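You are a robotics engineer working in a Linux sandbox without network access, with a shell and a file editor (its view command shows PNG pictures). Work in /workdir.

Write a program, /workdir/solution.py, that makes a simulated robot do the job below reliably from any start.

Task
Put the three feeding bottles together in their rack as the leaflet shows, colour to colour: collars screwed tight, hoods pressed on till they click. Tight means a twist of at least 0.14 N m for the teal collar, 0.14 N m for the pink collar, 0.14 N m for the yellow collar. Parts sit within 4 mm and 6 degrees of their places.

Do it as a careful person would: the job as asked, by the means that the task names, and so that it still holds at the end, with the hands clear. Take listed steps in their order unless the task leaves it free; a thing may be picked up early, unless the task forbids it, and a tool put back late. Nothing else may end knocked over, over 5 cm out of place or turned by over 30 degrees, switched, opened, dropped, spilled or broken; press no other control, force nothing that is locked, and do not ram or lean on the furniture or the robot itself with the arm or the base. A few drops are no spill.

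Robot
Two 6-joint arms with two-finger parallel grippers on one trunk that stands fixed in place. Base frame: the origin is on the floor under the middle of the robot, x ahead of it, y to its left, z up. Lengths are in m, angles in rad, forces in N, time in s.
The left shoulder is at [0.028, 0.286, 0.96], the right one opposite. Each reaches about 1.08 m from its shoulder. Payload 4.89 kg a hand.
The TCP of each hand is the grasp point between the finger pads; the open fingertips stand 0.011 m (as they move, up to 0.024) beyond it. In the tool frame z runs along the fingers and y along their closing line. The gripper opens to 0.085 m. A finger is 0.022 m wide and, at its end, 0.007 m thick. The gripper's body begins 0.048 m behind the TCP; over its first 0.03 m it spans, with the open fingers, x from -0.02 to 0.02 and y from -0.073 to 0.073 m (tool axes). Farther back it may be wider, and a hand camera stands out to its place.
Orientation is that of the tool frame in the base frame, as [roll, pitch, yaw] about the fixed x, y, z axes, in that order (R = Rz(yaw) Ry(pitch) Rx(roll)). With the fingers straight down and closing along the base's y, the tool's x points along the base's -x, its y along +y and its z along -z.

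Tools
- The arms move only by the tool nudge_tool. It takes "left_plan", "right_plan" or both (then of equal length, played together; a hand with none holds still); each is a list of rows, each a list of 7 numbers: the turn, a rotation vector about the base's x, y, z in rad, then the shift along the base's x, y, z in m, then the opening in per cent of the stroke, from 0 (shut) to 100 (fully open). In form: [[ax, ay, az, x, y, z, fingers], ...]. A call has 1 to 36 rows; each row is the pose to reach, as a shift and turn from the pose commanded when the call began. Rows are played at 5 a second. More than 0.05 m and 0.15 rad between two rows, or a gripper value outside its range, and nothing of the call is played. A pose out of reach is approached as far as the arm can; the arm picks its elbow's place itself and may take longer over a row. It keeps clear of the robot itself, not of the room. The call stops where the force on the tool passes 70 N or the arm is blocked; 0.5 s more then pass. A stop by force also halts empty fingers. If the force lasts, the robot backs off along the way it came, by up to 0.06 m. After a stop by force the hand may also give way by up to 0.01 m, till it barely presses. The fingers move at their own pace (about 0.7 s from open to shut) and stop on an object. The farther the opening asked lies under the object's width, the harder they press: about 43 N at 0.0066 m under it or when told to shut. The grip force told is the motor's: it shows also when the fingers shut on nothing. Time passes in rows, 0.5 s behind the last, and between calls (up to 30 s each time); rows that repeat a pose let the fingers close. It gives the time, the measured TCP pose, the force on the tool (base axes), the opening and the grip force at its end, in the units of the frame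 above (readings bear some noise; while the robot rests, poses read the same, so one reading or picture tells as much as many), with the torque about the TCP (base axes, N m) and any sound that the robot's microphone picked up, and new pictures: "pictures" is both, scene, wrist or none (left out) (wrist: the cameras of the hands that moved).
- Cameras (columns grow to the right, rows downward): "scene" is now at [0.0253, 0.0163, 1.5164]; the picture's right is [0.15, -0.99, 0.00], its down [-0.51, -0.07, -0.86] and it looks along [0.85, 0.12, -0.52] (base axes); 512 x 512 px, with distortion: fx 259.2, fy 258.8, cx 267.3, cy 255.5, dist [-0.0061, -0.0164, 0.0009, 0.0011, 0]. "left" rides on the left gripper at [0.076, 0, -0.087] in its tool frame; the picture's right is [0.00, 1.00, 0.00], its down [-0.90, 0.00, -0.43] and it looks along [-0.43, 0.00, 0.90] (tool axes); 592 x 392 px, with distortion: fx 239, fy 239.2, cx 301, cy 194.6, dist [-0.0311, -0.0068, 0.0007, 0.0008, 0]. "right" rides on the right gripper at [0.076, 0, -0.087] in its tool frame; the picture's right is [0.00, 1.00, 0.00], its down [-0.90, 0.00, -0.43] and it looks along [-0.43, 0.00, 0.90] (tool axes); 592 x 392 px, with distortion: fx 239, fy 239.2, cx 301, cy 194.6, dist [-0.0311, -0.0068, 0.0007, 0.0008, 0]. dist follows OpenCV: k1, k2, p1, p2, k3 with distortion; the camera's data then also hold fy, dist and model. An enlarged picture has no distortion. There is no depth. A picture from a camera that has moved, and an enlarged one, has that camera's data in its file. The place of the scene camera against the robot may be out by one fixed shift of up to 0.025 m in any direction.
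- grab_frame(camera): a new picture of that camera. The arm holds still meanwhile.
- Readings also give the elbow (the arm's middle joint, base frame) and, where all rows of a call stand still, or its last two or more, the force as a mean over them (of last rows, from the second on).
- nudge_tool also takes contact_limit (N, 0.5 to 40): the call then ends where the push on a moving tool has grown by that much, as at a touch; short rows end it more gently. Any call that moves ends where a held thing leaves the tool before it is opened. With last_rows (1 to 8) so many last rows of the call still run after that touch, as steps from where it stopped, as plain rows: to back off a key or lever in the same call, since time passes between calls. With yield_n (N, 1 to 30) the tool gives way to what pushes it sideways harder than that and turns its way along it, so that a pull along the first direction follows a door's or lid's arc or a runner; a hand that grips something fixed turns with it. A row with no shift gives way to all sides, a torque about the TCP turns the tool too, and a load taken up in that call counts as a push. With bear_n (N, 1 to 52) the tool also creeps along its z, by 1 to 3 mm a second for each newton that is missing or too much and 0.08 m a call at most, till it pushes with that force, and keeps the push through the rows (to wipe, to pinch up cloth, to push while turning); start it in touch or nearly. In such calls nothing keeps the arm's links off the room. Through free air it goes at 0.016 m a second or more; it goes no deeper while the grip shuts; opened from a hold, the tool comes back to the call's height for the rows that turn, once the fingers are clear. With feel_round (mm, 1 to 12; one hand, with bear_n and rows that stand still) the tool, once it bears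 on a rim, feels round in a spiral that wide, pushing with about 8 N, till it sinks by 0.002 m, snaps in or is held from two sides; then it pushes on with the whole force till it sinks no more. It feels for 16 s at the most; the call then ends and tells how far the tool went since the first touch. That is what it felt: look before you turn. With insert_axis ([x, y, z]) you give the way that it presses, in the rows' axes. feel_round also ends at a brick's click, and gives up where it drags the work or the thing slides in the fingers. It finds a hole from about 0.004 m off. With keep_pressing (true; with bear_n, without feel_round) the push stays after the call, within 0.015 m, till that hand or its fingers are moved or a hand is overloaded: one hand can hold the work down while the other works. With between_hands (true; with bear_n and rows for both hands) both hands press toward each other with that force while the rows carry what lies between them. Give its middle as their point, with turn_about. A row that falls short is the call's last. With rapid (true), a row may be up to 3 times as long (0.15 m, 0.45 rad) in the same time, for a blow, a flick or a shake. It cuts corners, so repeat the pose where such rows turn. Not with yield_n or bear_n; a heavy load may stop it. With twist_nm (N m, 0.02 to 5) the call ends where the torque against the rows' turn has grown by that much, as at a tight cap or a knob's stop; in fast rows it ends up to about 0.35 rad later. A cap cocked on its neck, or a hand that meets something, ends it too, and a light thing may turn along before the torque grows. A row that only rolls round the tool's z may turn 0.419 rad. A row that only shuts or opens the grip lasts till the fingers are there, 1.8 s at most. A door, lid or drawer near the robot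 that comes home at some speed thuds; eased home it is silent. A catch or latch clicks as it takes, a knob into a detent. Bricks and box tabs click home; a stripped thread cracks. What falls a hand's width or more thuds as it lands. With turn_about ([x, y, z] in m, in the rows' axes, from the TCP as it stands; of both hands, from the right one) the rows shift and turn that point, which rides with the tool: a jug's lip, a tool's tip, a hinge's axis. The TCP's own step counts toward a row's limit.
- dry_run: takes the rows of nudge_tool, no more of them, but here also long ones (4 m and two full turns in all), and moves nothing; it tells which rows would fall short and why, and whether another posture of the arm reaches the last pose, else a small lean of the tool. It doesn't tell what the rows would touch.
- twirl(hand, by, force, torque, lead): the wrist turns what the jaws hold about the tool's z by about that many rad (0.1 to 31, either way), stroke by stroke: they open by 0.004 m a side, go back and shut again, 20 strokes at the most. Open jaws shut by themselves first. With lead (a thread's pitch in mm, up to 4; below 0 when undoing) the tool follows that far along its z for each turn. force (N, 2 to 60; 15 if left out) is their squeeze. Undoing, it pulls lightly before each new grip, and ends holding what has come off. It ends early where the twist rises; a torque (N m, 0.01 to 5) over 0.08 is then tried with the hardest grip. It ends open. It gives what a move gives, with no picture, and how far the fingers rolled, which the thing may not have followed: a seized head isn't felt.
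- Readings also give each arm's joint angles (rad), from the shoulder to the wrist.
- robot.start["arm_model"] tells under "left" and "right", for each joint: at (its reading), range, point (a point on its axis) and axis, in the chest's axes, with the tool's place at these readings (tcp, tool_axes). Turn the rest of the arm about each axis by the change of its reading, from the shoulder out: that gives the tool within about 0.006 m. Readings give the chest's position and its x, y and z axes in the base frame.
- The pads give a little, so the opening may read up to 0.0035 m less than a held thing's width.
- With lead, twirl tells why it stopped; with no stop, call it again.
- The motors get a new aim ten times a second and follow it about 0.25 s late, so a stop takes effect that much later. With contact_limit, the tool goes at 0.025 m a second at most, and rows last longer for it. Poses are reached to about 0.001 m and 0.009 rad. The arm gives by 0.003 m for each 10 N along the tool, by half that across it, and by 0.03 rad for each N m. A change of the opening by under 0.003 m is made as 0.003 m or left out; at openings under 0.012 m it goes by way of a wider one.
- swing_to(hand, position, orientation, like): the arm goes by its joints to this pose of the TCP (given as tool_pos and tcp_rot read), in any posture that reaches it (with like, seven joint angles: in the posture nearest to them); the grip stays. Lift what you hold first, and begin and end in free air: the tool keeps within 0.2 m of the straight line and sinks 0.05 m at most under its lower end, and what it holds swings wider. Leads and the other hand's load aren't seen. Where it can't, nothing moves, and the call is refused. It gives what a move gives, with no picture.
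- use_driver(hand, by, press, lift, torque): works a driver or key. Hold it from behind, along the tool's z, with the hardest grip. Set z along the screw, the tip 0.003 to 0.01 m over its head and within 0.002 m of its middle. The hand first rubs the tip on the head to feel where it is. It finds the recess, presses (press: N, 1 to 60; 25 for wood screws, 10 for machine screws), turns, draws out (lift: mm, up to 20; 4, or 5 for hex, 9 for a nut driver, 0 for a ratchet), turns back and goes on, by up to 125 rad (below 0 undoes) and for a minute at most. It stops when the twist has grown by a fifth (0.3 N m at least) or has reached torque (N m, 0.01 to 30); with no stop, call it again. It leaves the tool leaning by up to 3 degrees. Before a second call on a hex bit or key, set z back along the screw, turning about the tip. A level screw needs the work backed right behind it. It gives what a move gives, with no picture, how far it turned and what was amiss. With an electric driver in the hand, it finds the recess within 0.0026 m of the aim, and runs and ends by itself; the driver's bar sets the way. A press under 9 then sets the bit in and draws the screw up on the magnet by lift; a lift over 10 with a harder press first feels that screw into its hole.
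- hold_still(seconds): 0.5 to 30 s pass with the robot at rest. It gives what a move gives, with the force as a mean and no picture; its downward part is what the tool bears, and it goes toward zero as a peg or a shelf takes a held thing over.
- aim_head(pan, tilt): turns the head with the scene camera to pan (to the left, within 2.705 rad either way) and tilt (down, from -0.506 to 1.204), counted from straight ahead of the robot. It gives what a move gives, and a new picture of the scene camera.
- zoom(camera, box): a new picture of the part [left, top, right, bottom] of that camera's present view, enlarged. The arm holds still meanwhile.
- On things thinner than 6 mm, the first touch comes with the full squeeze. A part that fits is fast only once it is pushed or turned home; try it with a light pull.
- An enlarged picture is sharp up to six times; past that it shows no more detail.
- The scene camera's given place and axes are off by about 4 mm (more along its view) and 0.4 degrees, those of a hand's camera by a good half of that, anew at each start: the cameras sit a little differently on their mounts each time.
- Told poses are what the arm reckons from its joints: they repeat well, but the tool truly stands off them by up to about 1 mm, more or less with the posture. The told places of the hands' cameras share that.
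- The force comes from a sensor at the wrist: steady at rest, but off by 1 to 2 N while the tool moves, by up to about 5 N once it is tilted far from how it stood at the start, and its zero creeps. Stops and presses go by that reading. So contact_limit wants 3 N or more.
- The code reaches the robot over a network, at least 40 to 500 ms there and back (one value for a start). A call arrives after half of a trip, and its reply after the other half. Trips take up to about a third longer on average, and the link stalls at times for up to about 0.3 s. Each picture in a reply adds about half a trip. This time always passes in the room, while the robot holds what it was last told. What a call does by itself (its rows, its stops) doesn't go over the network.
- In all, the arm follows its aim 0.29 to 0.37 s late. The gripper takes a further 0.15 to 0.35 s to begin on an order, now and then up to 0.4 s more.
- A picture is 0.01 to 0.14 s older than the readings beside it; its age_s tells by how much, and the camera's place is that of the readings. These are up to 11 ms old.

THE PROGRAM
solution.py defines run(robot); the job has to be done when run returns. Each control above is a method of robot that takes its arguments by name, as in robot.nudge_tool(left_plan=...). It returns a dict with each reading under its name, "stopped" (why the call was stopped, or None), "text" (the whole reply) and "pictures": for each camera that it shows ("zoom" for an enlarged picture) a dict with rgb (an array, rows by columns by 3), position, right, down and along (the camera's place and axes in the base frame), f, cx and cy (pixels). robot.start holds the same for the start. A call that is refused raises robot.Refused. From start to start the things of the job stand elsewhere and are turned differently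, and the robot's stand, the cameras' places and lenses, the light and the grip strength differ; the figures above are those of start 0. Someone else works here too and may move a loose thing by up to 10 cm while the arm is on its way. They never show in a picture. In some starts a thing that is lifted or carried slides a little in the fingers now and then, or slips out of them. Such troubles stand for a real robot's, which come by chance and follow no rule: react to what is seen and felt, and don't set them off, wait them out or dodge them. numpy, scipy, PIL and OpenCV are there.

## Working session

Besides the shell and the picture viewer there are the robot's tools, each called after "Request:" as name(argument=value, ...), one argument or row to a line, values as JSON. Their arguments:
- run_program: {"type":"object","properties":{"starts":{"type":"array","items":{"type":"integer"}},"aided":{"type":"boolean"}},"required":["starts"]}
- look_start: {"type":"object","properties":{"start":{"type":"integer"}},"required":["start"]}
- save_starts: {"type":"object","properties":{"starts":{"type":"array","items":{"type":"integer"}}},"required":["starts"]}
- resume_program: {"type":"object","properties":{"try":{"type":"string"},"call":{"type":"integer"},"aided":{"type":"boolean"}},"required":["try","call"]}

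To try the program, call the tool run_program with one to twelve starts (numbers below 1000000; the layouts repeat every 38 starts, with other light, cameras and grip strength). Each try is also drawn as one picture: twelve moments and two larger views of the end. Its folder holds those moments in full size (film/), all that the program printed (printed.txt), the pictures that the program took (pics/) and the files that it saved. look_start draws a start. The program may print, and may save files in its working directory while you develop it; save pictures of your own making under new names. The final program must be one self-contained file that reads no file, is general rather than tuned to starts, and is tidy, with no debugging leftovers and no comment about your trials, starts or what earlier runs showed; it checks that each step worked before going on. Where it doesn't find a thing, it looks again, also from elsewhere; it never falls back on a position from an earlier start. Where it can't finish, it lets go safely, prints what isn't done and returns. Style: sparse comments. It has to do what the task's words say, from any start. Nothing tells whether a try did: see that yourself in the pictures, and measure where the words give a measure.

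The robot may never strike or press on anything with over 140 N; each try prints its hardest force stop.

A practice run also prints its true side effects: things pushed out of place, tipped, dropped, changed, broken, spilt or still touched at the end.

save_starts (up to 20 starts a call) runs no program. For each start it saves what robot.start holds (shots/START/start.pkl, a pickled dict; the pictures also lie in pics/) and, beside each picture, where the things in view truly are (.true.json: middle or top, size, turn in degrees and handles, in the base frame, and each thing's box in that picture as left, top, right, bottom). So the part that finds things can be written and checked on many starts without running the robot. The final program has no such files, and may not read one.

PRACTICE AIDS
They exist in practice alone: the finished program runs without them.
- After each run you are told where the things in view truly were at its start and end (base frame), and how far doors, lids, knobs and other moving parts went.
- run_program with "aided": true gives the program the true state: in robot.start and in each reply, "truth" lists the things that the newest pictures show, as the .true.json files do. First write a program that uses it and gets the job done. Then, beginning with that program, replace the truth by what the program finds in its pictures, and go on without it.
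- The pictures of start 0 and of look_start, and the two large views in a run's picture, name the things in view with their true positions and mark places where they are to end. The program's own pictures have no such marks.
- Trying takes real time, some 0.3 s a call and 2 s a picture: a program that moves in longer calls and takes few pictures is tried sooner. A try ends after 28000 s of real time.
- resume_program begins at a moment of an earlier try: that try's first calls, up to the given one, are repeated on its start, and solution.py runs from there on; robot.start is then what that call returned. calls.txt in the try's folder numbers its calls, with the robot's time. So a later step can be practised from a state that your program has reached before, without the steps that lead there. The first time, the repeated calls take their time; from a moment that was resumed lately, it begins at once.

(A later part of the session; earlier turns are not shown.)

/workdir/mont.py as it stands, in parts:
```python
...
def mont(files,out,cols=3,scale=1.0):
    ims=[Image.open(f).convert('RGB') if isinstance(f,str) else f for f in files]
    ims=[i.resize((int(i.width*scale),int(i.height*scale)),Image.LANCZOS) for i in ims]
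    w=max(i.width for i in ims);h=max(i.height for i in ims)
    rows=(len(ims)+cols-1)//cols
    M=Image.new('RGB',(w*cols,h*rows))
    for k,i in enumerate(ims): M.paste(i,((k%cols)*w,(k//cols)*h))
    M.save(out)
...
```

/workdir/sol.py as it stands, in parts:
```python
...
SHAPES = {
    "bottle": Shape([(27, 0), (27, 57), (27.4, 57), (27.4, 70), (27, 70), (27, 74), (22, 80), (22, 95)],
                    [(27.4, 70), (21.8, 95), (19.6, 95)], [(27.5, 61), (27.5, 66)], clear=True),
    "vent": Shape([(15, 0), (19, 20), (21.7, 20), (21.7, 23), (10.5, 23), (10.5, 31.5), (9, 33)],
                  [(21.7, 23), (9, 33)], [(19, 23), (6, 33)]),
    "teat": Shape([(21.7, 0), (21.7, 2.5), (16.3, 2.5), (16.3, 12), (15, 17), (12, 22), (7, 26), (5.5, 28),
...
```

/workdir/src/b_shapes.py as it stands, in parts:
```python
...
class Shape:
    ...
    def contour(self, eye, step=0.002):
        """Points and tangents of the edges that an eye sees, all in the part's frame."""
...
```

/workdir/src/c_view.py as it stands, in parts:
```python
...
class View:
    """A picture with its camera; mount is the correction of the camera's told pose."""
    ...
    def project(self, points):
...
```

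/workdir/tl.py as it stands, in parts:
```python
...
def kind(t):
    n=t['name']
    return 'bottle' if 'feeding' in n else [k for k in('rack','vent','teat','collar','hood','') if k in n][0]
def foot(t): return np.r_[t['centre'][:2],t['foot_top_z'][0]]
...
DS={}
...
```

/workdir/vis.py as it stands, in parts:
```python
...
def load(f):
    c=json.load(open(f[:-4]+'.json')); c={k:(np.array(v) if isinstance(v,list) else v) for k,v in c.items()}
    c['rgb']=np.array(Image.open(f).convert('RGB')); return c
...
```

```bash
cd /workdir && cat src/*.py
```

```text
"""Assemble three feeding bottles in their rack.

The left hand does the assembly, the right one hands over what lies out of its reach.
Parts are found with the hand cameras, by fitting their outlines to the picture's edges.
"""
import itertools
import math
from dataclasses import dataclass

import cv2
import numpy as np
from scipy import ndimage, optimize
from scipy.spatial.transform import Rotation

UP = np.array([0.0, 0.0, 1.0])
TABLE = 0.740
TRAY_FLOOR = 0.004
TRAY_RIM = 0.011


class Trouble(Exception):
    """A step did not work out."""


def vec(*values):
    return np.array(values, float)


def unit(v):
    return v / np.maximum(np.linalg.norm(v, axis=-1, keepdims=True), 1e-12)


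def turned(rotvec):
    return Rotation.from_rotvec(rotvec).as_matrix()


def rotvec_of(matrix):
    return Rotation.from_matrix(matrix).as_rotvec()


def heading(angle):
    return vec(math.cos(angle), math.sin(angle), 0)


def apart(a, b):
    return float(np.linalg.norm(np.asarray(a)[:2] - np.asarray(b)[:2]))


def lean(axes):
    return math.acos(np.clip(axes[2, 2], -1, 1))


# ---------------------------------------------------------------- shapes

def ring(radius, z, step=0.002, centre=(0, 0)):
    """Points and tangents of a level circle."""
    a = np.linspace(0, 2 * np.pi, max(10, int(2 * np.pi * radius / step)), endpoint=False)
    points = np.c_[centre[0] + radius * np.cos(a), centre[1] + radius * np.sin(a), 0 * a + z]
    return points, np.c_[-np.sin(a), np.cos(a), 0 * a]


class Shape:
    """A turned part. Profile, creases and skin are (radius, height) pairs in mm."""

    def __init__(self, profile, creases, skin, clear=False):
        self.profile = np.array(profile) / 1000
        self.creases = np.array(creases) / 1000
        self.skin = np.array(skin) / 1000
        self.clear = clear
        self.radius, self.height = self.profile.max(0)
        self.levels = np.arange(0.0001, self.height, 0.0005)
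        self.radii = self.radius_at(self.levels)

    def radius_at(self, z):
        return np.interp(z, self.profile[:, 1], self.profile[:, 0])

    def sight(self, points, eye):
        """Which points are in plain view, and which lie on the silhouette."""
        rise = self.levels - points[:, 2:]
        along = rise / (eye[2] - points[:, 2:])
        ray = points[:, None, :2] + along[..., None] * (eye[:2] - points[:, None, :2])
        free = np.linalg.norm(ray, axis=-1) > self.radii - 0.00015
        return (free | (rise < 0.0003)).all(1), free.all(1)

    def contour(self, eye, step=0.002):
        """Points and tangents of the edges that an eye sees, all in the part's frame."""
        rim = [ring(r, z, step) for r, z in self.profile if not (self.creases == (r, z)).all(1).any()]
        reach, bearing = math.hypot(eye[0], eye[1]), math.atan2(eye[1], eye[0])
        spacing = step * np.linalg.norm(eye) / max(reach, 1e-3)
        for (r0, z0), (r1, z1) in zip(self.profile, self.profile[1:]):
            if z1 - z0 < 0.002:
                continue
            cosine = (r0 + (r1 - r0) / (z1 - z0) * (eye[2] - z0)) / max(reach, 1e-6)
            count = int((z1 - z0) / spacing)
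            if abs(cosine) < 1 and count:
                share = (np.arange(count) + 0.5) / count
                r, z = r0 + share * (r1 - r0), z0 + share * (z1 - z0)
                for a in (bearing + math.acos(cosine), bearing - math.acos(cosine)):
                    rim.append((np.c_[r * math.cos(a), r * math.sin(a), z],
                                np.tile(heading(a + np.pi / 2), (count, 1))))
        rim = [np.vstack(x) for x in zip(*rim)]
        creases = [np.vstack(x) for x in zip(*(ring(r, z, step) for r, z in self.creases))]
        outer = self.sight(rim[0], eye)[1]
        seen = self.sight(creases[0], eye)[0] | self.clear
        return tuple(np.vstack([a[outer], b[seen]]) for a, b in zip(rim, creases))

    def surface(self, eye):
        """Points in view that bear the part's colour."""
        points = np.vstack([ring(r, z, 0.004)[0] for r, z in self.skin])
        if self.clear:
            return points[unit(points[:, :2]) @ unit(eye[:2]) > 0.4]
        return points[self.sight(points, eye)[0]]


SHAPES = {
    "bottle": Shape([(27, 0), (27, 57), (27.4, 57), (27.4, 70), (27, 70), (27, 74), (22, 80), (22, 95)],
                    [(27.4, 70), (21.8, 95), (19.6, 95)], [(27.5, 61), (27.5, 66)], clear=True),
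    "vent": Shape([(15, 0), (19, 20), (21.7, 20), (21.7, 23), (10.5, 23), (10.5, 31.5), (9, 33)],
                  [(21.7, 23), (9, 33)], [(19, 23), (6, 33)]),
    "teat": Shape([(21.7, 0), (21.7, 2.5), (16.3, 2.5), (16.3, 12), (15, 17), (12, 22), (7, 26), (5.5, 28),
                   (6.5, 36), (5.8, 40)], [(21.7, 2.5), (5.8, 40)], [(19, 2.5), (12.2, 22), (3, 40)]),
    "collar": Shape([(27.3, 0), (27.3, 15), (26.5, 16), (24.8, 16), (24.8, 21), (23.8, 22)],
                    [(17.1, 22), (24.8, 21)], [(20.5, 22)]),
    "hood": Shape([(27.5, 0), (27.5, 28), (23.4, 42.6), (21.8, 46)], [(27.5, 0), (23.4, 42.6)], [(12, 46)],
                  clear=True),
}

RACK_HALF = vec(0.128, 0.043)
RACK_TOP = 0.028
RACK_PITCH = 0.085
HOLE_RADIUS = 0.0286
DOT_SIDE, DOT_RADIUS = 0.037, 0.0043


# ---------------------------------------------------------------- pictures

class View:
    """A picture with its camera; mount is the correction of the camera's told pose."""

    def __init__(self, picture, mount=np.zeros(6)):
        self.rgb = np.asarray(picture["rgb"])
        self.size = vec(self.rgb.shape[1], self.rgb.shape[0])
        self.focal = vec(picture["f"], picture.get("fy", picture["f"]))
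        self.centre = vec(picture["cx"], picture["cy"])
        self.dist = np.array(picture.get("dist", np.zeros(5)), float)
        self.told = np.array(picture["position"], float), np.array([picture[k] for k in ("right", "down", "along")])
        self.remount(mount)
        self.hidden = np.zeros(self.rgb.shape[:2], np.uint8)
        self.log = np.log(self.rgb.astype(np.float32) + 25)
        smooth = cv2.GaussianBlur(self.log, (0, 0), 1.0)
        self.slope = [cv2.Sobel(smooth, cv2.CV_32F, *d, ksize=1) / 2 for d in ((1, 0), (0, 1))]
        self.noise = max(0.002, float(np.percentile(np.linalg.norm(self.slope[0], axis=2), 35)))
        self.maps = None

    def remount(self, mount):
        at, axes = self.told
        self.at, self.axes = at + mount[:3] @ axes, turned(mount[3:]) @ axes

    def project(self, points):
        v = (points - self.at) @ self.axes.T
        x, y = (np.clip(v[..., i] / np.maximum(v[..., 2], 1e-3), -2, 2) for i in (0, 1))
        k1, k2, p1, p2, _ = self.dist
        r2 = x * x + y * y
        gain = 1 + k1 * r2 + k2 * np.minimum(r2, 3) ** 2
        return np.stack([x * gain + 2 * p1 * x * y + p2 * (r2 + 2 * x * x),
                         y * gain + p1 * (r2 + 2 * y * y) + 2 * p2 * x * y], -1) * self.focal + self.centre

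    def scale(self, point):
        """Pixels to the metre at a point."""
        return self.focal[0] / max((point - self.at) @ self.axes[2], 1e-3)

    def normals(self, points, tangents):
        d = unit(self.project(points + 1e-4 * tangents) - self.project(points))
        return np.stack([d[..., 1], -d[..., 0]], -1)

    def shows(self, pixels):
        inside = ((pixels > 1) & (pixels < self.size - 2)).all(-1)
        u, v = np.moveaxis(np.clip(np.rint(pixels), 0, self.size - 1).astype(int), -1, 0)
        return inside & (self.hidden[v, u] == 0)

    def hide(self, points, margin=0.001):
        """Mark the hull of these points as something in the way."""
        hull = cv2.convexHull(np.rint(self.project(points)).astype(np.int32))
        cv2.fillConvexPoly(self.hidden, hull, 1)
        cv2.polylines(self.hidden, [hull], True, 1, int(np.clip(2 * margin * self.scale(points.mean(0)), 1, 60)))
        self.maps = None

    @staticmethod
    def sample(image, pixels):
        grid = np.asarray(pixels, np.float32).reshape(-1, pixels.shape[-2], 2)
        values = cv2.remap(image, grid, None, cv2.INTER_LINEAR, borderMode=cv2.BORDER_REPLICATE)
        return values.reshape(pixels.shape[:-1] + image.shape[2:])

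    def edgeness(self, across, along):
        return across ** 2 / (across ** 2 + 3 * along ** 2 + (3 * self.noise) ** 2)

    def edge_maps(self):
        """How much each pixel looks like an edge, for eight directions."""
        if self.maps is None:
            slopes = [np.linalg.norm(self.slope[0] * math.cos(a) + self.slope[1] * math.sin(a), axis=2)
                      for a in np.arange(8) * np.pi / 8]
            self.maps = np.array([self.edgeness(slopes[i], slopes[i - 4]) for i in range(8)])
            self.maps[:, self.hidden > 0] = 0.3
            self.maps[:, [0, -1]] = self.maps[:, :, [0, -1]] = 0.3
        return self.maps

    def support(self, pixels, normals):
        """Mean edgeness of each of many placings of one outline."""
        turn = np.rint(np.arctan2(normals[..., 1], normals[..., 0]) * 8 / np.pi).astype(int) % 8
        u, v = np.moveaxis(np.clip(np.rint(pixels), 0, self.size - 1).astype(int), -1, 0)
        return self.edge_maps()[turn, v, u].mean(-1)

    def edges_near(self, pixels, normals, span):
        """The best edge across each outline point: its offset in pixels and its edgeness."""
        offsets = np.arange(-span, span + 0.25, 0.5)
        line = pixels[:, None] + offsets[:, None] * normals[:, None]
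        gx, gy = (self.sample(s, line) for s in self.slope)
        nx, ny = normals[:, None, :1], normals[:, None, 1:]
        across, along = np.linalg.norm(gx * nx + gy * ny, axis=-1), np.linalg.norm(gx * ny - gy * nx, axis=-1)
        quality = self.edgeness(across, along)
        peak = (across >= np.roll(across, 1, 1)) & (across >= np.roll(across, -1, 1))
        peak[:, [0, -1]] = False
        merit = peak * quality * across ** 0.25 * np.exp(-(offsets / span) ** 2)
        best, rows = np.clip(merit.argmax(1), 1, len(offsets) - 2), np.arange(len(pixels))
        a, b, c = (across[rows, best + k] for k in (-1, 0, 1))
        shift = np.clip((a - c) / np.minimum(a - 2 * b + c, -1e-9) / 4, -0.25, 0.25)
        return offsets[best] + shift, (quality * peak)[rows, best] * self.shows(pixels)

    def chroma(self, points):
        """Log red and log blue against green, where these points show."""
        log = self.sample(self.log, self.project(points))
        return np.stack([log[..., 0] - log[..., 1], log[..., 2] - log[..., 1]], -1)


@dataclass
class Fit:
    foot: np.ndarray
    axes: np.ndarray
    score: float
    shown: float
    points: np.ndarray
    pixels: np.ndarray
    normals: np.ndarray
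    weights: np.ndarray


def fit_outline(view, shape, foot, axes, slack, span=0.0015):
    """Pull an outline onto the edges. Slack: how far each shift and turn may go (0 holds it)."""
    slack, change = np.asarray(slack, float), np.zeros(6)
    scale, pivot = view.scale(foot), shape.height / 2

    def pose(d):
        new = turned(d[3:]) @ axes
        return foot + d[:3] + pivot * (axes[:, 2] - new[:, 2]), new

    def placed(points, d):
        at, new = pose(d)
        return at + points @ new.T

    for width in (span, span, span * 0.7, span * 0.5, span * 0.4):
        at, new = pose(change)
        points, tangents = shape.contour((view.at - at) @ new, 0.0015)
        pixels = view.project(placed(points, change))
        normals = view.normals(placed(points, change), tangents @ new.T)
        reach = max(2.0, round(width * scale))
        offset, quality = view.edges_near(pixels, normals, reach)
        motion = np.stack([((view.project(placed(points, change + d)) - pixels) * normals).sum(1)
                           for d in np.diag(slack) * 0.01], 1) / 0.01
        sigma, step = max(0.6, reach / 4), np.zeros(6)
        for _ in range(5):
            weights = quality / (1 + ((offset - motion @ step) / sigma) ** 2) ** 2
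            weighted = motion.T * weights / (8 * sigma ** 2)
            step = np.linalg.solve(weighted @ motion + np.eye(6), weighted @ offset - change / np.maximum(slack, 1e-9))
        change = change + step * slack
    shown = view.shows(pixels)
    close = np.abs(offset - motion @ step) < max(1.0, 0.0005 * scale)
    score = (quality * close).sum() / max(shown.sum(), 20)
    return Fit(*pose(change), float(score), float(shown.mean()), points, pixels + offset[:, None] * normals,
               normals, weights)


def best_shifts(view, shape, foot, axes, shifts, step=0.003):
    """Edge support of an outline at each of many small shifts."""
    points, tangents = shape.contour((view.at - foot) @ axes, step)
    points = foot + points @ axes.T
    middle = points.mean(0)
    moves = view.project(middle + shifts) - view.project(middle)
    return view.support(view.project(points) + moves[:, None], view.normals(points, tangents @ axes.T))


def grid(reach, step):
    line = np.arange(-reach, reach + step / 2, step)
    return np.array([(x, y, 0) for x in line for y in line])


def fit_standing(view, shape, foot, reach, rise=0.002, tip=0.0):
    """Fit an upright part that stands within reach of foot."""
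    shifts = grid(reach, max(0.0006, 1.2 / view.scale(foot)))
    foot = foot + shifts[best_shifts(view, shape, foot, np.eye(3), shifts).argmax()]
    return fit_outline(view, shape, foot, np.eye(3), (0.003, 0.003, rise, tip, tip, 0))


def solve_mount(sightings, mount):
    """The camera correction that makes several fits of one upright part agree; also the part's foot."""
    def misses(x):
        out = [x[:6] / vec(0.003, 0.003, 0.003, 0.004, 0.004, 0.004), [(x[8] - sightings[0][1].foot[2]) / 0.01]]
        for view, fit in sightings:
            view.remount(x[:6])
            miss = ((view.project(x[6:] + fit.points) - fit.pixels) * fit.normals).sum(1) / view.scale(fit.foot)
            out.append(miss * np.sqrt(fit.weights / fit.weights.sum()) / 0.0001)
        return np.concatenate(out)

    start = np.r_[mount, np.mean([fit.foot for _, fit in sightings], 0)]
    x = optimize.least_squares(misses, start, x_scale=0.001).x
    return x[:6], x[6:]
```

```bash
cd /workdir && cat kin.py dev.py tl.py /tmp/t1.py mont.py
```

```text
import numpy as np
from scipy.spatial.transform import Rotation as Rot
class Kin:
    def __init__(s,m,chest):
        s.at=np.array(m['at']); s.pt=np.array(m['point'])+np.array(chest); s.ax=np.array(m['axis']); s.rng=np.array(m['range'])
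        s.tcp=np.array(m['tcp'])+np.array(chest); s.R=np.array(m['tool_axes']).T
        s.J=[i for i in range(7) if np.linalg.norm(s.ax[i])>.5]
    def fk(s,q):
        R=np.eye(3);t=np.zeros(3);P=[];A=[]
        for i in s.J:
            P.append(R@s.pt[i]+t);A.append(R@s.ax[i])
            Ri=Rot.from_rotvec(s.ax[i]/np.linalg.norm(s.ax[i])*(q[i]-s.at[i])).as_matrix()
            t=R@(s.pt[i]-Ri@s.pt[i])+t; R=R@Ri
        return R@s.tcp+t,R@s.R,np.array(P),np.array(A)
    def ik(s,p,R,q=None):
        q=np.array(s.at if q is None else q,float)
        for it in range(60):
            pp,RR,P,A=s.fk(q)
            e=np.r_[p-pp,Rot.from_matrix(R@RR.T).as_rotvec()*.3]
            if np.linalg.norm(e)<2e-4: return q
            J=np.vstack([np.cross(A,pp-P).T,A.T*.3])
            d=np.linalg.solve(J.T@J+1e-4*np.eye(6),J.T@e)
            d*=min(1,.3/np.abs(d).max())
            q[s.J]+=d; q=np.clip(q,s.rng[:,0],s.rng[:,1])
        return None
def tool(az=0.,tilt=0.,spin=0.):
    return Rot.from_euler('z',az).as_matrix()@Rot.from_euler('y',-tilt).as_matrix()@np.diag([-1.,1,-1])@Rot.from_euler('z',spin).as_matrix()
import numpy as np, math
from scipy.spatial.transform import Rotation as Rot
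def tool(az=0.,tilt=0.,spin=0.):
    return Rot.from_euler('z',az).as_matrix()@Rot.from_euler('y',-tilt).as_matrix()@np.diag([-1.,1,-1])@Rot.from_euler('z',spin).as_matrix()
def rv(R): return Rot.from_matrix(R).as_rotvec()
def pct(w): return float(np.clip(w/0.085*100,0,100))
class Bot:
    def __init__(s,robot):
        s.robot=robot; s.r=dict(robot.start); s.truth=robot.start.get('truth')
        s.g={h:(100. if s.r[h+'_finger_force']<3 else 0.) for h in('left','right')}
        for h in s.g:
            if s.r[h+'_finger_force']<3: s.g[h]=pct(s.r[h+'_grip_width'])
    def call(s,name,**kw):
        r=getattr(s.robot,name)(**kw); s.r.update(r)
        if r.get('truth'): s.truth=r['truth']
        return r
    def pose(s,h):
        return np.array(s.r[h+'_tool_pos']),Rot.from_euler('xyz',s.r[h+'_tcp_rot']).as_matrix()
    def show(s,h,tag=''):
        r=s.r
        extra=[l[:230] for l in r['text'].split('\n') if not l.startswith(('left_','right_','clock','chest','head','left joints','right joints','stopped in row'))]
        f=lambda v,k,n:' '.join(f'{x*k:.{n}f}' for x in v)
        e=Rot.from_matrix(s.pose(h)[1]@tool().T).as_euler('xyz')
        print(f"{tag:7s} p={f(r[h+'_tool_pos'],1e3,1)} r={f(e,1,3)} F={f(r[h+'_ft_force'],1,1)} T={f(r[h+'_ft_torque'],1,2)} w={r[h+'_grip_width']*1e3:.1f} g={r[h+'_finger_force']:.0f} {(r['stopped'] or '')[:90].replace('(left hand): ','')} {extra or ''}")
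    def go(s,h,*wps,step=0.04,turn=0.12,grip=None,hold=0,pictures='none',**kw):
        p0,R0=s.pose(h); p,R=p0,R0; rows=[]
        if grip is not None: s.g[h]=grip
        for w in wps:
            q,Q=(w if isinstance(w,tuple) else (w,R)); q=np.array(q,float)
            d=rv(Q@R.T); n=max(1,math.ceil(np.linalg.norm(q-p)/step),math.ceil(np.linalg.norm(d)/turn))
            for i in range(1,n+1):
                rows.append((p+(q-p)*i/n,Rot.from_rotvec(d*i/n).as_matrix()@R))
            p,R=q,Q
        if not rows: rows=[(p,R)]
        rows+= [rows[-1]]*hold
        while rows:
            part,rows=rows[:36],rows[36:]
            plan=[[*map(float,rv(Q@R0.T)),*map(float,q-p0),s.g[h]] for q,Q in part]
            r=s.call('nudge_tool',**{h+'_plan':plan},pictures=pictures if not rows else 'none',**kw)
            if r['stopped']: break
            p0,R0=part[-1]
        return r
    def things(s,key):
        T=s.truth['things'] if isinstance(s.truth,dict) else s.truth
        return [t for t in T if key in t['name']]
    def cam(s,h):
        p,R=s.pose(h)
        return p+R@[.076,0,-.087],np.array([R@[0,1,0],R@[-.9022,0,-.4312],R@[-.4312,0,.9022]])
    def zoom_at(s,h,P,rad):
        c,M=s.cam(h); v=M@(np.array(P)-c); u=301+239*v[0]/v[2]; w=194.6+239*v[1]/v[2]; k=239*rad/v[2]
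        return s.call('zoom',camera=h,box=[int(u-k*1.5),int(w-k),int(u+k*1.5),int(w+k)])
    def view(s,h,P,dist,az,tilt,up=0.25):
        R=tool(az,tilt); a=np.array([-.4312,0,.9022])*math.cos(up)+np.array([.9022,0,.4312])*math.sin(up)
        c=np.array(P)-dist*(R@a)
        return c-R@[.076,0,-.087],R
def tipz(w):
    lat=0.037-(0.0853-w)/2
    return 0.011+math.sqrt(0.0575**2-lat**2)-0.044
def near(b,key,P): return min(b.things(key),key=lambda t:np.linalg.norm(np.array(t['centre'][:2])-np.array(P)[:2]))
def state(b,P,h='left',tag=''):
    b.call('grab_frame',camera=h)
    print('    TRUE',tag,'; '.join(f"{t['name'].split()[-1]} {' '.join(str(round(c*1e3)) for c in t['centre'])} y{t['yaw']:.0f} t{t['tilt']}" for t in b.things('') if np.linalg.norm(np.array(t['centre'][:2])-np.array(P)[:2])<.03 or 'rack' in t['name']))
import pickle,glob,numpy as np,cv2
from sol import *
from mont import mont
from PIL import Image
def kind(t):
    n=t['name']
    return 'bottle' if 'feeding' in n else [k for k in('rack','vent','teat','collar','hood','') if k in n][0]
def foot(t): return np.r_[t['centre'][:2],t['foot_top_z'][0]]
def draw(v,fit,shape=None,col=(255,0,0)):
    im=v.rgb.copy()
    for p in v.project(fit.foot+fit.points@fit.axes.T): cv2.circle(im,tuple(np.rint(p*8).astype(int)),8,col,-1,cv2.LINE_AA,3)
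    cv2.putText(im,'%.2f'%fit.score,(5,25),0,.8,(255,0,0),2)
    return Image.fromarray(im)
DS={}
for f in sorted(glob.glob('runs/014_*/data.pkl')): DS[int(f.split('start')[1].split('/')[0])]=pickle.load(open(f,'rb'))
def calib(D,h,verbose=False):
    m=np.zeros(6)
    for it in range(2):
        S=[]
        for p in D['pics']:
            if p['tag']=='cal' and p['hand']==h:
                v=View(p['pic'],m);t=p['thing'];S.append((v,fit_standing(v,SHAPES[kind(t)],foot(t),.007)))
        if verbose and it==1: print('   ',[(np.round((f.foot-foot(t))*1e3,1).tolist(),round(f.score,2)) for v,f in S])
        m,F=solve_mount(S,m)
    if verbose: print(h,np.round(m*1e3,1),np.round((F-foot(t))*1e3,1))
    return m
import sys; sys.path.insert(0,'/workdir')
from tl import *
import time
M={};ims=[]
for s,D in DS.items():
    t0=time.time()
    for h in('left','right'): M[s,h]=calib(D,h,True)
    for p in D['pics']:
        if p['tag'] in('close','far') and kind(p['thing'])!='rack':
            t=p['thing'];v=View(p['pic'],M[s,p['hand']]);f=fit_standing(v,SHAPES[kind(t)],foot(t),.008)
            if s==66: ims.append(draw(v,f))
            if s in(66,75): print(s,p['tag'],kind(t),np.round((f.foot-foot(t))*1e3,1),round(f.score,2),'noise %.4f'%v.noise)
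pickle.dump(M,open('data/mounts.pkl','wb'))
mont(ims[:16],'v/a.png',4,.68)
import sys
from PIL import Image
def mont(files,out,cols=3,scale=1.0):
    ims=[Image.open(f).convert('RGB') if isinstance(f,str) else f for f in files]
    ims=[i.resize((int(i.width*scale),int(i.height*scale)),Image.LANCZOS) for i in ims]
    w=max(i.width for i in ims);h=max(i.height for i in ims)
    rows=(len(ims)+cols-1)//cols
    M=Image.new('RGB',(w*cols,h*rows))
    for k,i in enumerate(ims): M.paste(i,((k%cols)*w,(k//cols)*h))
    M.save(out)
if __name__=='__main__':
    mont(sys.argv[4:],sys.argv[1],int(sys.argv[2]),float(sys.argv[3]))
```

```bash
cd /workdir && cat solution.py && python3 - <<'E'
from tl import *
for s,D in DS.items():
    print(s,[(p['tag'],p['hand'],kind(p['thing']) if p.get('thing') else '') for p in D['pics']][:8], len(D['pics']))
D=DS[38]
for t in D['all']: print(t)
ims=[Image.fromarray(p['pic']['rgb']) for s in (38,41,48) for p in DS[s]['pics'] if p['tag']=='wide']
mont(ims,'v/a.png',3,1)
E
```

```text
import sys,pickle,zlib; sys.path.insert(0,'/workdir')
from dev import *
def run(robot):
    b=Bot(robot); D={'start':{k:v for k,v in robot.start.items() if k!='pictures'},'pics':[]}; seen={}
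    def keep(tag,h,r,t=None):
        pic=r['pictures'].get('zoom') or r['pictures'][h]
        D['pics'].append(dict(tag=tag,hand=h,pic=pic,pose=b.pose(h),thing=t,truth=b.things('')))
        for t in b.things(''): seen[(t['name'],tuple(np.round(t['centre'],2)))]=t
    def wide(h,y):
        b.go(h,([.82,y,1.05],tool()),hold=1); keep('wide',h,b.call('grab_frame',camera=h))
    def some(key): return [t for t in seen.values() if key in t['name'] and 'tray' not in t['name']]
    def zoom(tag,h,t,rad): keep(tag,h,b.zoom_at(h,t['centre'],rad),t)
    def close(h,t,dist,az,tilt,up,rad=.04,tag='close'):
        b.go(h,b.view(h,t['centre'],dist,az,tilt,up),hold=1); zoom(tag,h,t,rad)
    wide('right',-.17)
    for t in some('hood')+some('teat')[:2]+some('collar')[:1]: zoom('far','right',t,.05)
    c=min(some('collar'),key=lambda t:t['centre'][1])
    for v in((.2,.2,0,.2),(.2,1.5,0,.1),(.2,-1.3,0,.1),(.3,.2,.4,.4)): close('right',c,*v,tag='cal')
    for t in some('hood')[:2]: close('right',t,.2,.4,.5,.2)
    b.go('right',([.75,-.3,1.05],tool()),([.55,-.45,1.05],tool()))
    wide('left',.52)
    for t in some('feeding')[:2]+some('vent')[:1]: zoom('far','left',t,.06)
    close('left',min(some('feeding'),key=lambda t:t['centre'][0]),.26,0,.2,.2,.055)
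    c=min(some('vent'),key=lambda t:t['centre'][0])
    for v in((.22,0,0,.2),(.22,1.4,0,.1),(.22,-1.4,0,.1),(.3,0,.4,.4)): close('left',c,*v,tag='cal')
    wide('left',.22)
    zoom('far','left',some('rack')[0],.13)
    t=max(some('teat'),key=lambda t:t['centre'][1]); zoom('far','left',t,.05); close('left',t,.22,-.3,.25,.2)
    close('left',some('rack')[0],.3,0,.1,.25,.11)
    D['all']=list(seen.values())
    pickle.dump(D,open('data.pkl','wb'))
38 [('wide', 'right', ''), ('far', 'right', 'hood'), ('far', 'right', 'hood'), ('far', 'right', 'hood'), ('far', 'right', 'teat'), ('far', 'right', 'teat'), ('far', 'right', 'collar'), ('cal', 'right', 'collar')] 27
41 [('wide', 'right', ''), ('far', 'right', 'hood'), ('far', 'right', 'hood'), ('far', 'right', 'hood'), ('far', 'right', 'teat'), ('far', 'right', 'teat'), ('far', 'right', 'collar'), ('cal', 'right', 'collar')] 27
48 [('wide', 'right', ''), ('far', 'right', 'hood'), ('far', 'right', 'hood'), ('far', 'right', 'hood'), ('far', 'right', 'teat'), ('far', 'right', 'teat'), ('far', 'right', 'collar'), ('cal', 'right', 'collar')] 27
66 [('wide', 'right', ''), ('far', 'right', 'hood'), ('far', 'right', 'hood'), ('far', 'right', 'hood'), ('far', 'right', 'teat'), ('far', 'right', 'teat'), ('far', 'right', 'collar'), ('cal', 'right', 'collar')] 27
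67 [('wide', 'right', ''), ('far', 'right', 'hood'), ('far', 'right', 'hood'), ('far', 'right', 'hood'), ('far', 'right', 'teat'), ('far', 'right', 'teat'), ('far', 'right', 'collar'), ('cal', 'right', 'collar')] 27
75 [('wide', 'right', ''), ('far', 'right', 'hood'), ('far', 'right', 'hood'), ('far', 'right', 'hood'), ('far', 'right', 'teat'), ('far', 'right', 'teat'), ('far', 'right', 'collar'), ('cal', 'right', 'collar')] 27
{'name': 'bottle rack', 'centre': [0.912, 0.205, 0.754], 'size': [0.256, 0.086, 0.028], 'yaw': -180.0, 'tilt': 0, 'foot_top_z': [0.74, 0.768]}
{'name': 'teal feeding bottle', 'centre': [0.907, 0.449, 0.791], 'size': [0.054, 0.054, 0.095], 'yaw': -114.0, 'tilt': 0, 'foot_top_z': [0.744, 0.839]}
{'name': 'air vent', 'centre': [0.794, 0.544, 0.76], 'size': [0.043, 0.043, 0.033], 'yaw': -159.0, 'tilt': 0, 'foot_top_z': [0.744, 0.777]}
{'name': 'bottle teat', 'centre': [0.83, -0.076, 0.764], 'size': [0.043, 0.043, 0.04], 'yaw': -89.0, 'tilt': 0, 'foot_top_z': [0.744, 0.784]}
{'name': 'pink feeding bottle', 'centre': [0.938, 0.363, 0.791], 'size': [0.054, 0.054, 0.095], 'yaw': -13.0, 'tilt': 0, 'foot_top_z': [0.744, 0.839]}
{'name': 'air vent', 'centre': [0.791, 0.477, 0.76], 'size': [0.043, 0.043, 0.033], 'yaw': 161.0, 'tilt': 0, 'foot_top_z': [0.744, 0.777]}
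{'name': 'bottle teat', 'centre': [0.83, -0.142, 0.764], 'size': [0.043, 0.043, 0.04], 'yaw': 80.0, 'tilt': 0, 'foot_top_z': [0.744, 0.784]}
{'name': 'yellow feeding bottle', 'centre': [0.955, 0.54, 0.791], 'size': [0.054, 0.054, 0.095], 'yaw': -90.0, 'tilt': 0, 'foot_top_z': [0.744, 0.839]}
{'name': 'air vent', 'centre': [0.835, 0.37, 0.76], 'size': [0.043, 0.043, 0.033], 'yaw': -90.0, 'tilt': 0, 'foot_top_z': [0.744, 0.777]}
{'name': 'bottle teat', 'centre': [0.834, -0.246, 0.764], 'size': [0.043, 0.043, 0.04], 'yaw': -89.0, 'tilt': 0, 'foot_top_z': [0.744, 0.784]}
{'name': 'teal collar', 'centre': [0.914, -0.245, 0.755], 'size': [0.055, 0.055, 0.022], 'yaw': -89.0, 'tilt': 0, 'foot_top_z': [0.744, 0.766]}
{'name': 'bottle hood', 'centre': [0.99, -0.073, 0.767], 'size': [0.055, 0.055, 0.046], 'yaw': -89.0, 'tilt': 0, 'foot_top_z': [0.744, 0.79]}
{'name': 'pink collar', 'centre': [0.91, -0.075, 0.755], 'size': [0.055, 0.055, 0.022], 'yaw': -89.0, 'tilt': 0, 'foot_top_z': [0.744, 0.766]}
{'name': 'bottle hood', 'centre': [0.992, -0.158, 0.767], 'size': [0.055, 0.055, 0.046], 'yaw': -89.0, 'tilt': 0, 'foot_top_z': [0.744, 0.79]}
{'name': 'yellow collar', 'centre': [0.912, -0.16, 0.755], 'size': [0.055, 0.055, 0.022], 'yaw': -89.0, 'tilt': 0, 'foot_top_z': [0.744, 0.766]}
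{'name': 'bottle hood', 'centre': [1.003, -0.246, 0.767], 'size': [0.055, 0.055, 0.046], 'yaw': 88.0, 'tilt': 0, 'foot_top_z': [0.744, 0.79]}
```

View /workdir/v/a.png

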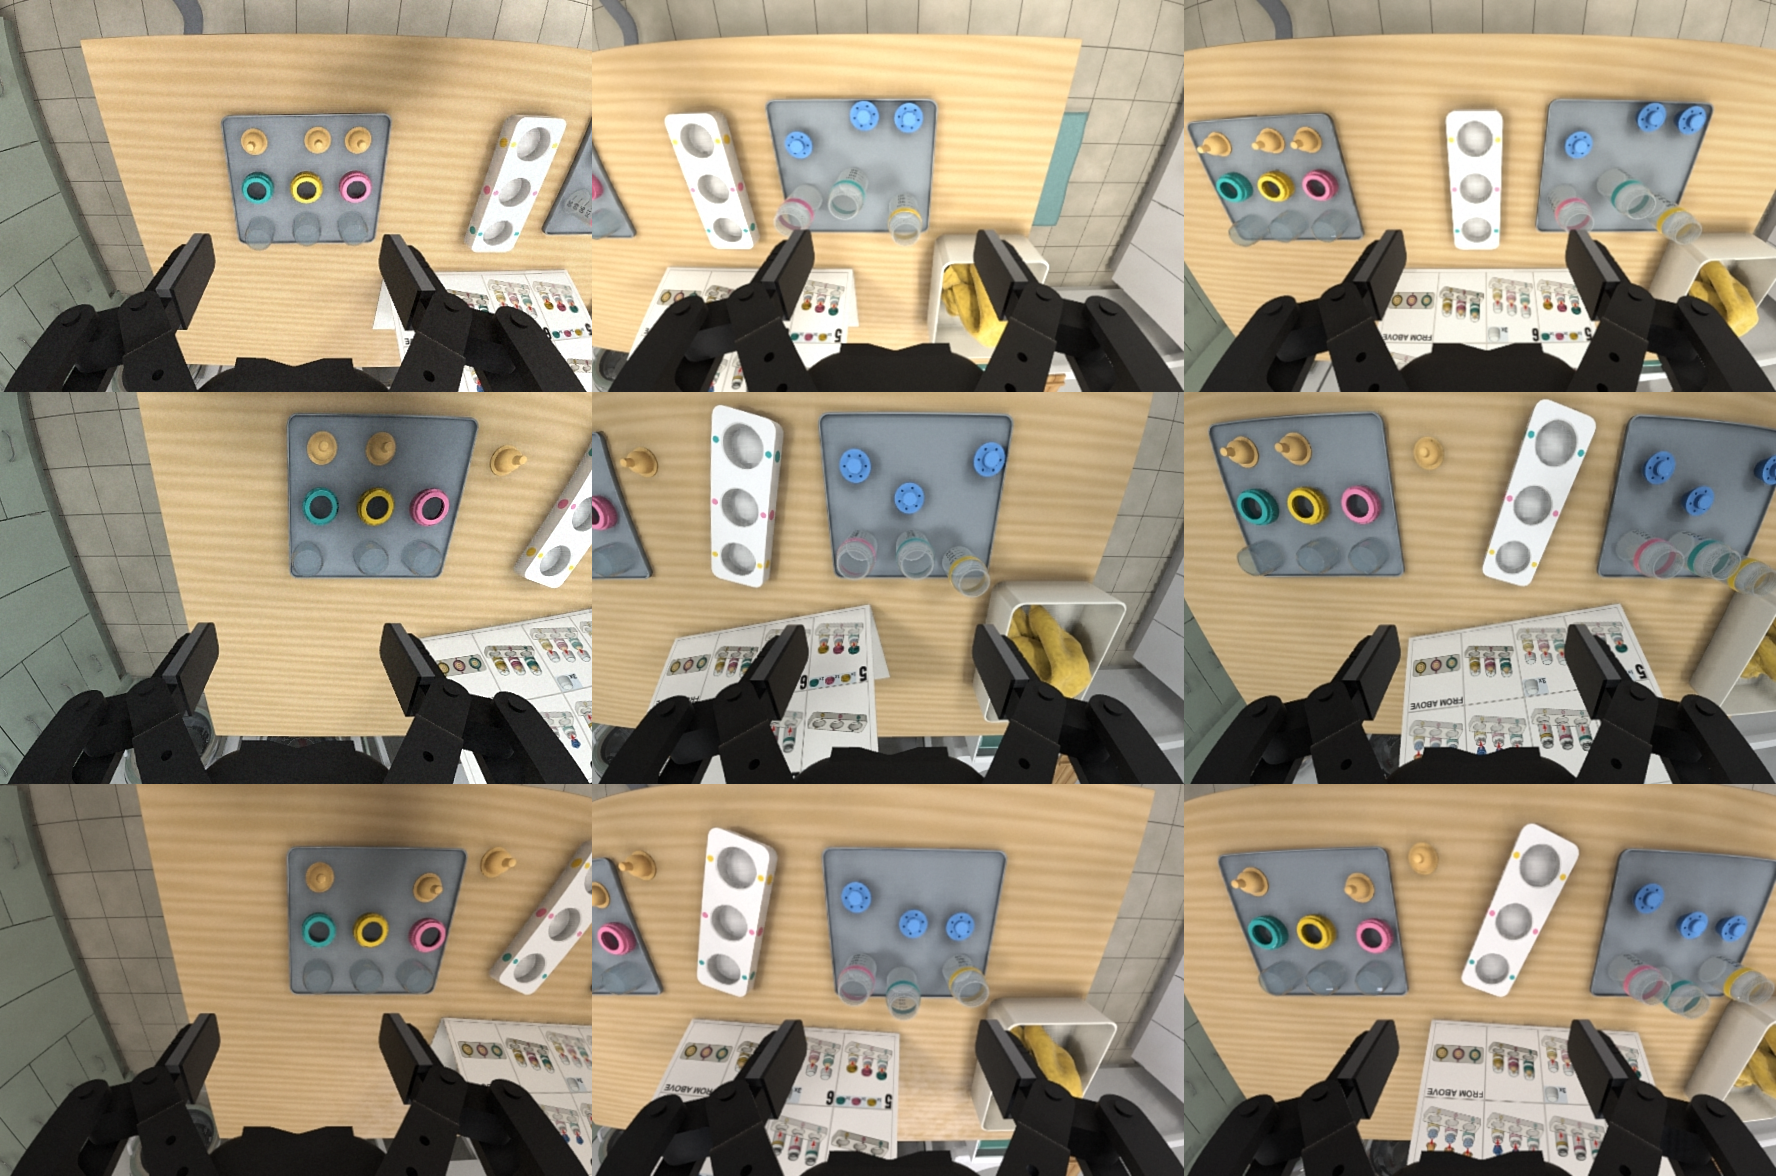

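```bash
cd /workdir && python3 - <<'E'
from tl import *
M=pickle.load(open('data/mounts.pkl','rb'))
ims=[]
for s in (41,48,66):
    for p in DS[s]['pics']:
        if p['tag']=='close' and kind(p['thing'])=='hood':
            t=p['thing'];v=View(p['pic'],M[s,p['hand']])
            im=v.rgb.astype(float); m=im.mean((0,1)); im=np.clip((im-m)*2.5+128,0,255).astype(np.uint8)
            pts,_=SHAPES['hood'].contour(v.at-foot(t),.004)
            for q in v.project(foot(t)+pts): cv2.circle(im,tuple(np.rint(q*8).astype(int)),8,(255,0,0),-1,cv2.LINE_AA,3)
            ims.append(Image.fromarray(im))
mont(ims,'v/a.png',3,1)
E
```

```text
(no output)
```

View /workdir/v/a.png

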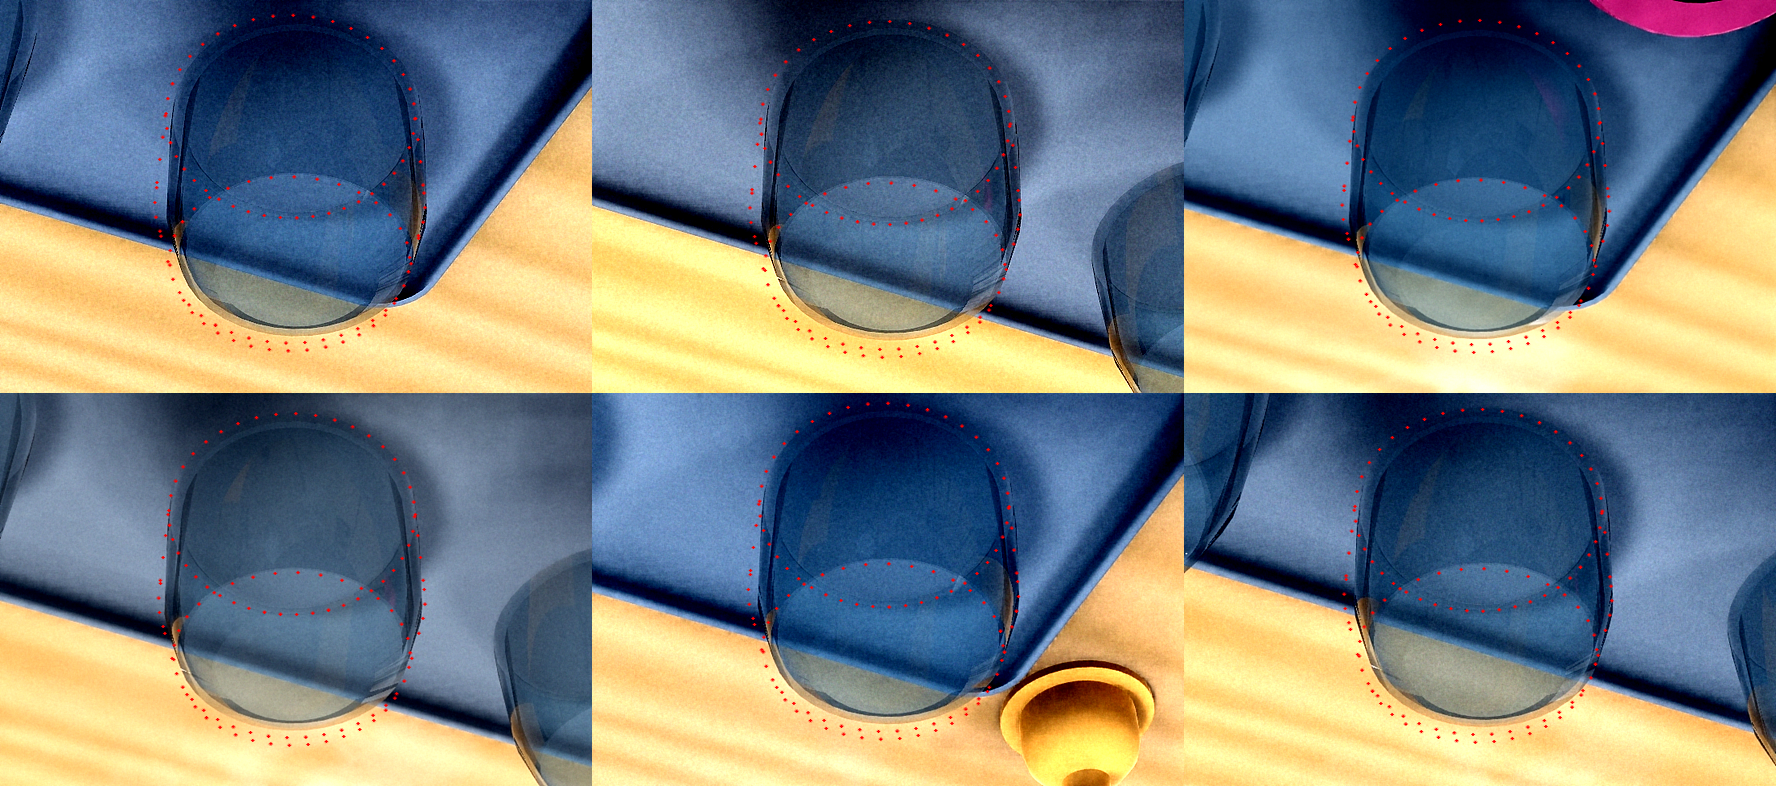

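```bash
cd /workdir && ls shots/0 shots/0/pics && python3 - <<'E'
import json,glob,numpy as np
from tl import kind
def things(s):
    T={}
    for f in glob.glob(f'shots/{s}/pics/*.true.json'):
        j=json.load(open(f)); j=j['things'] if isinstance(j,dict) else j
        for t in j: T[(t['name'],tuple(t.get('centre',t.get('top'))))]=t
    return list(T.values())
print(sorted({t['name'] for s in range(38) for t in things(s)}))
for t in things(0):
    if kind(t)=='' or 'tray' in t['name']: print(t)
for s in range(38):
    T=things(s); r=[t for t in T if t['name']=='bottle rack'][0]
    a=np.radians(r['yaw']); c=np.array(r['centre'][:2]); H=[c+k*.085*np.array([np.cos(a),np.sin(a)]) for k in(-1,0,1)]
    L=[np.linalg.norm(h-[.06,.42]) for h in H]
    print(s,r['centre'][:2],r['yaw'],np.round(max(L),3),end=' | ' if s%3<2 else '\n')
E
```

```text
shots/0:
pics
start.pkl

shots/0/pics:
000_left.json
000_left.png
000_left.true.json
000_right.json
000_right.png
000_right.true.json
000_scene.json
000_scene.png
000_scene.true.json
['air vent', 'bottle hood', 'bottle rack', 'bottle teat', 'collar tray', 'pink collar', 'pink feeding bottle', 'teal collar', 'teal feeding bottle', 'yellow collar', 'yellow feeding bottle']
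0 [0.912, 0.205] -180.0 0.961 | 1 [0.823, 0.149] 52.0 0.84 | 2 [0.874, 0.065] 165.0 0.972
3 [0.79, 0.292] -17.0 0.826 | 4 [0.864, 0.239] -94.0 0.841 | 5 [0.806, 0.268] 62.0 0.79
6 [0.823, 0.218] -158.0 0.859 | 7 [0.837, 0.225] 3.0 0.883 | 8 [0.832, 0.306] -138.0 0.837
9 [0.734, 0.382] -14.0 0.759 | 10 [0.824, 0.266] 158.0 0.863 | 11 [0.769, 0.156] 137.0 0.836
12 [0.742, 0.171] 8.0 0.802 | 13 [0.854, 0.325] 16.0 0.879 | 14 [0.852, 0.225] -167.0 0.892
15 [0.843, 0.254] 13.0 0.878 | 16 [0.796, 0.227] -33.0 0.842 | 17 [0.733, 0.216] 170.0 0.788
18 [0.788, 0.204] -142.0 0.812 | 19 [0.841, 0.2] -95.0 0.831 | 20 [0.856, 0.259] -176.0 0.894
21 [0.787, 0.225] 53.0 0.788 | 22 [0.739, 0.304] 11.0 0.769 | 23 [0.794, 0.187] -148.0 0.828
24 [0.735, 0.094] 131.0 0.828 | 25 [0.814, 0.25] -169.0 0.851 | 26 [0.821, 0.222] 178.0 0.869
27 [0.821, 0.267] -32.0 0.856 | 28 [0.832, 0.295] -1.0 0.866 | 29 [0.873, 0.117] -101.0 0.886
30 [0.818, 0.153] 10.0 0.879 | 31 [0.791, 0.156] 144.0 0.859 | 32 [0.873, 0.207] -34.0 0.921
33 [0.873, 0.227] 37.0 0.892 | 34 [0.842, 0.142] 4.0 0.908 | 35 [0.779, 0.159] 175.0 0.847
36 [0.816, 0.245] -160.0 0.849 | 37 [0.871, 0.335] -157.0 0.891 | 
```

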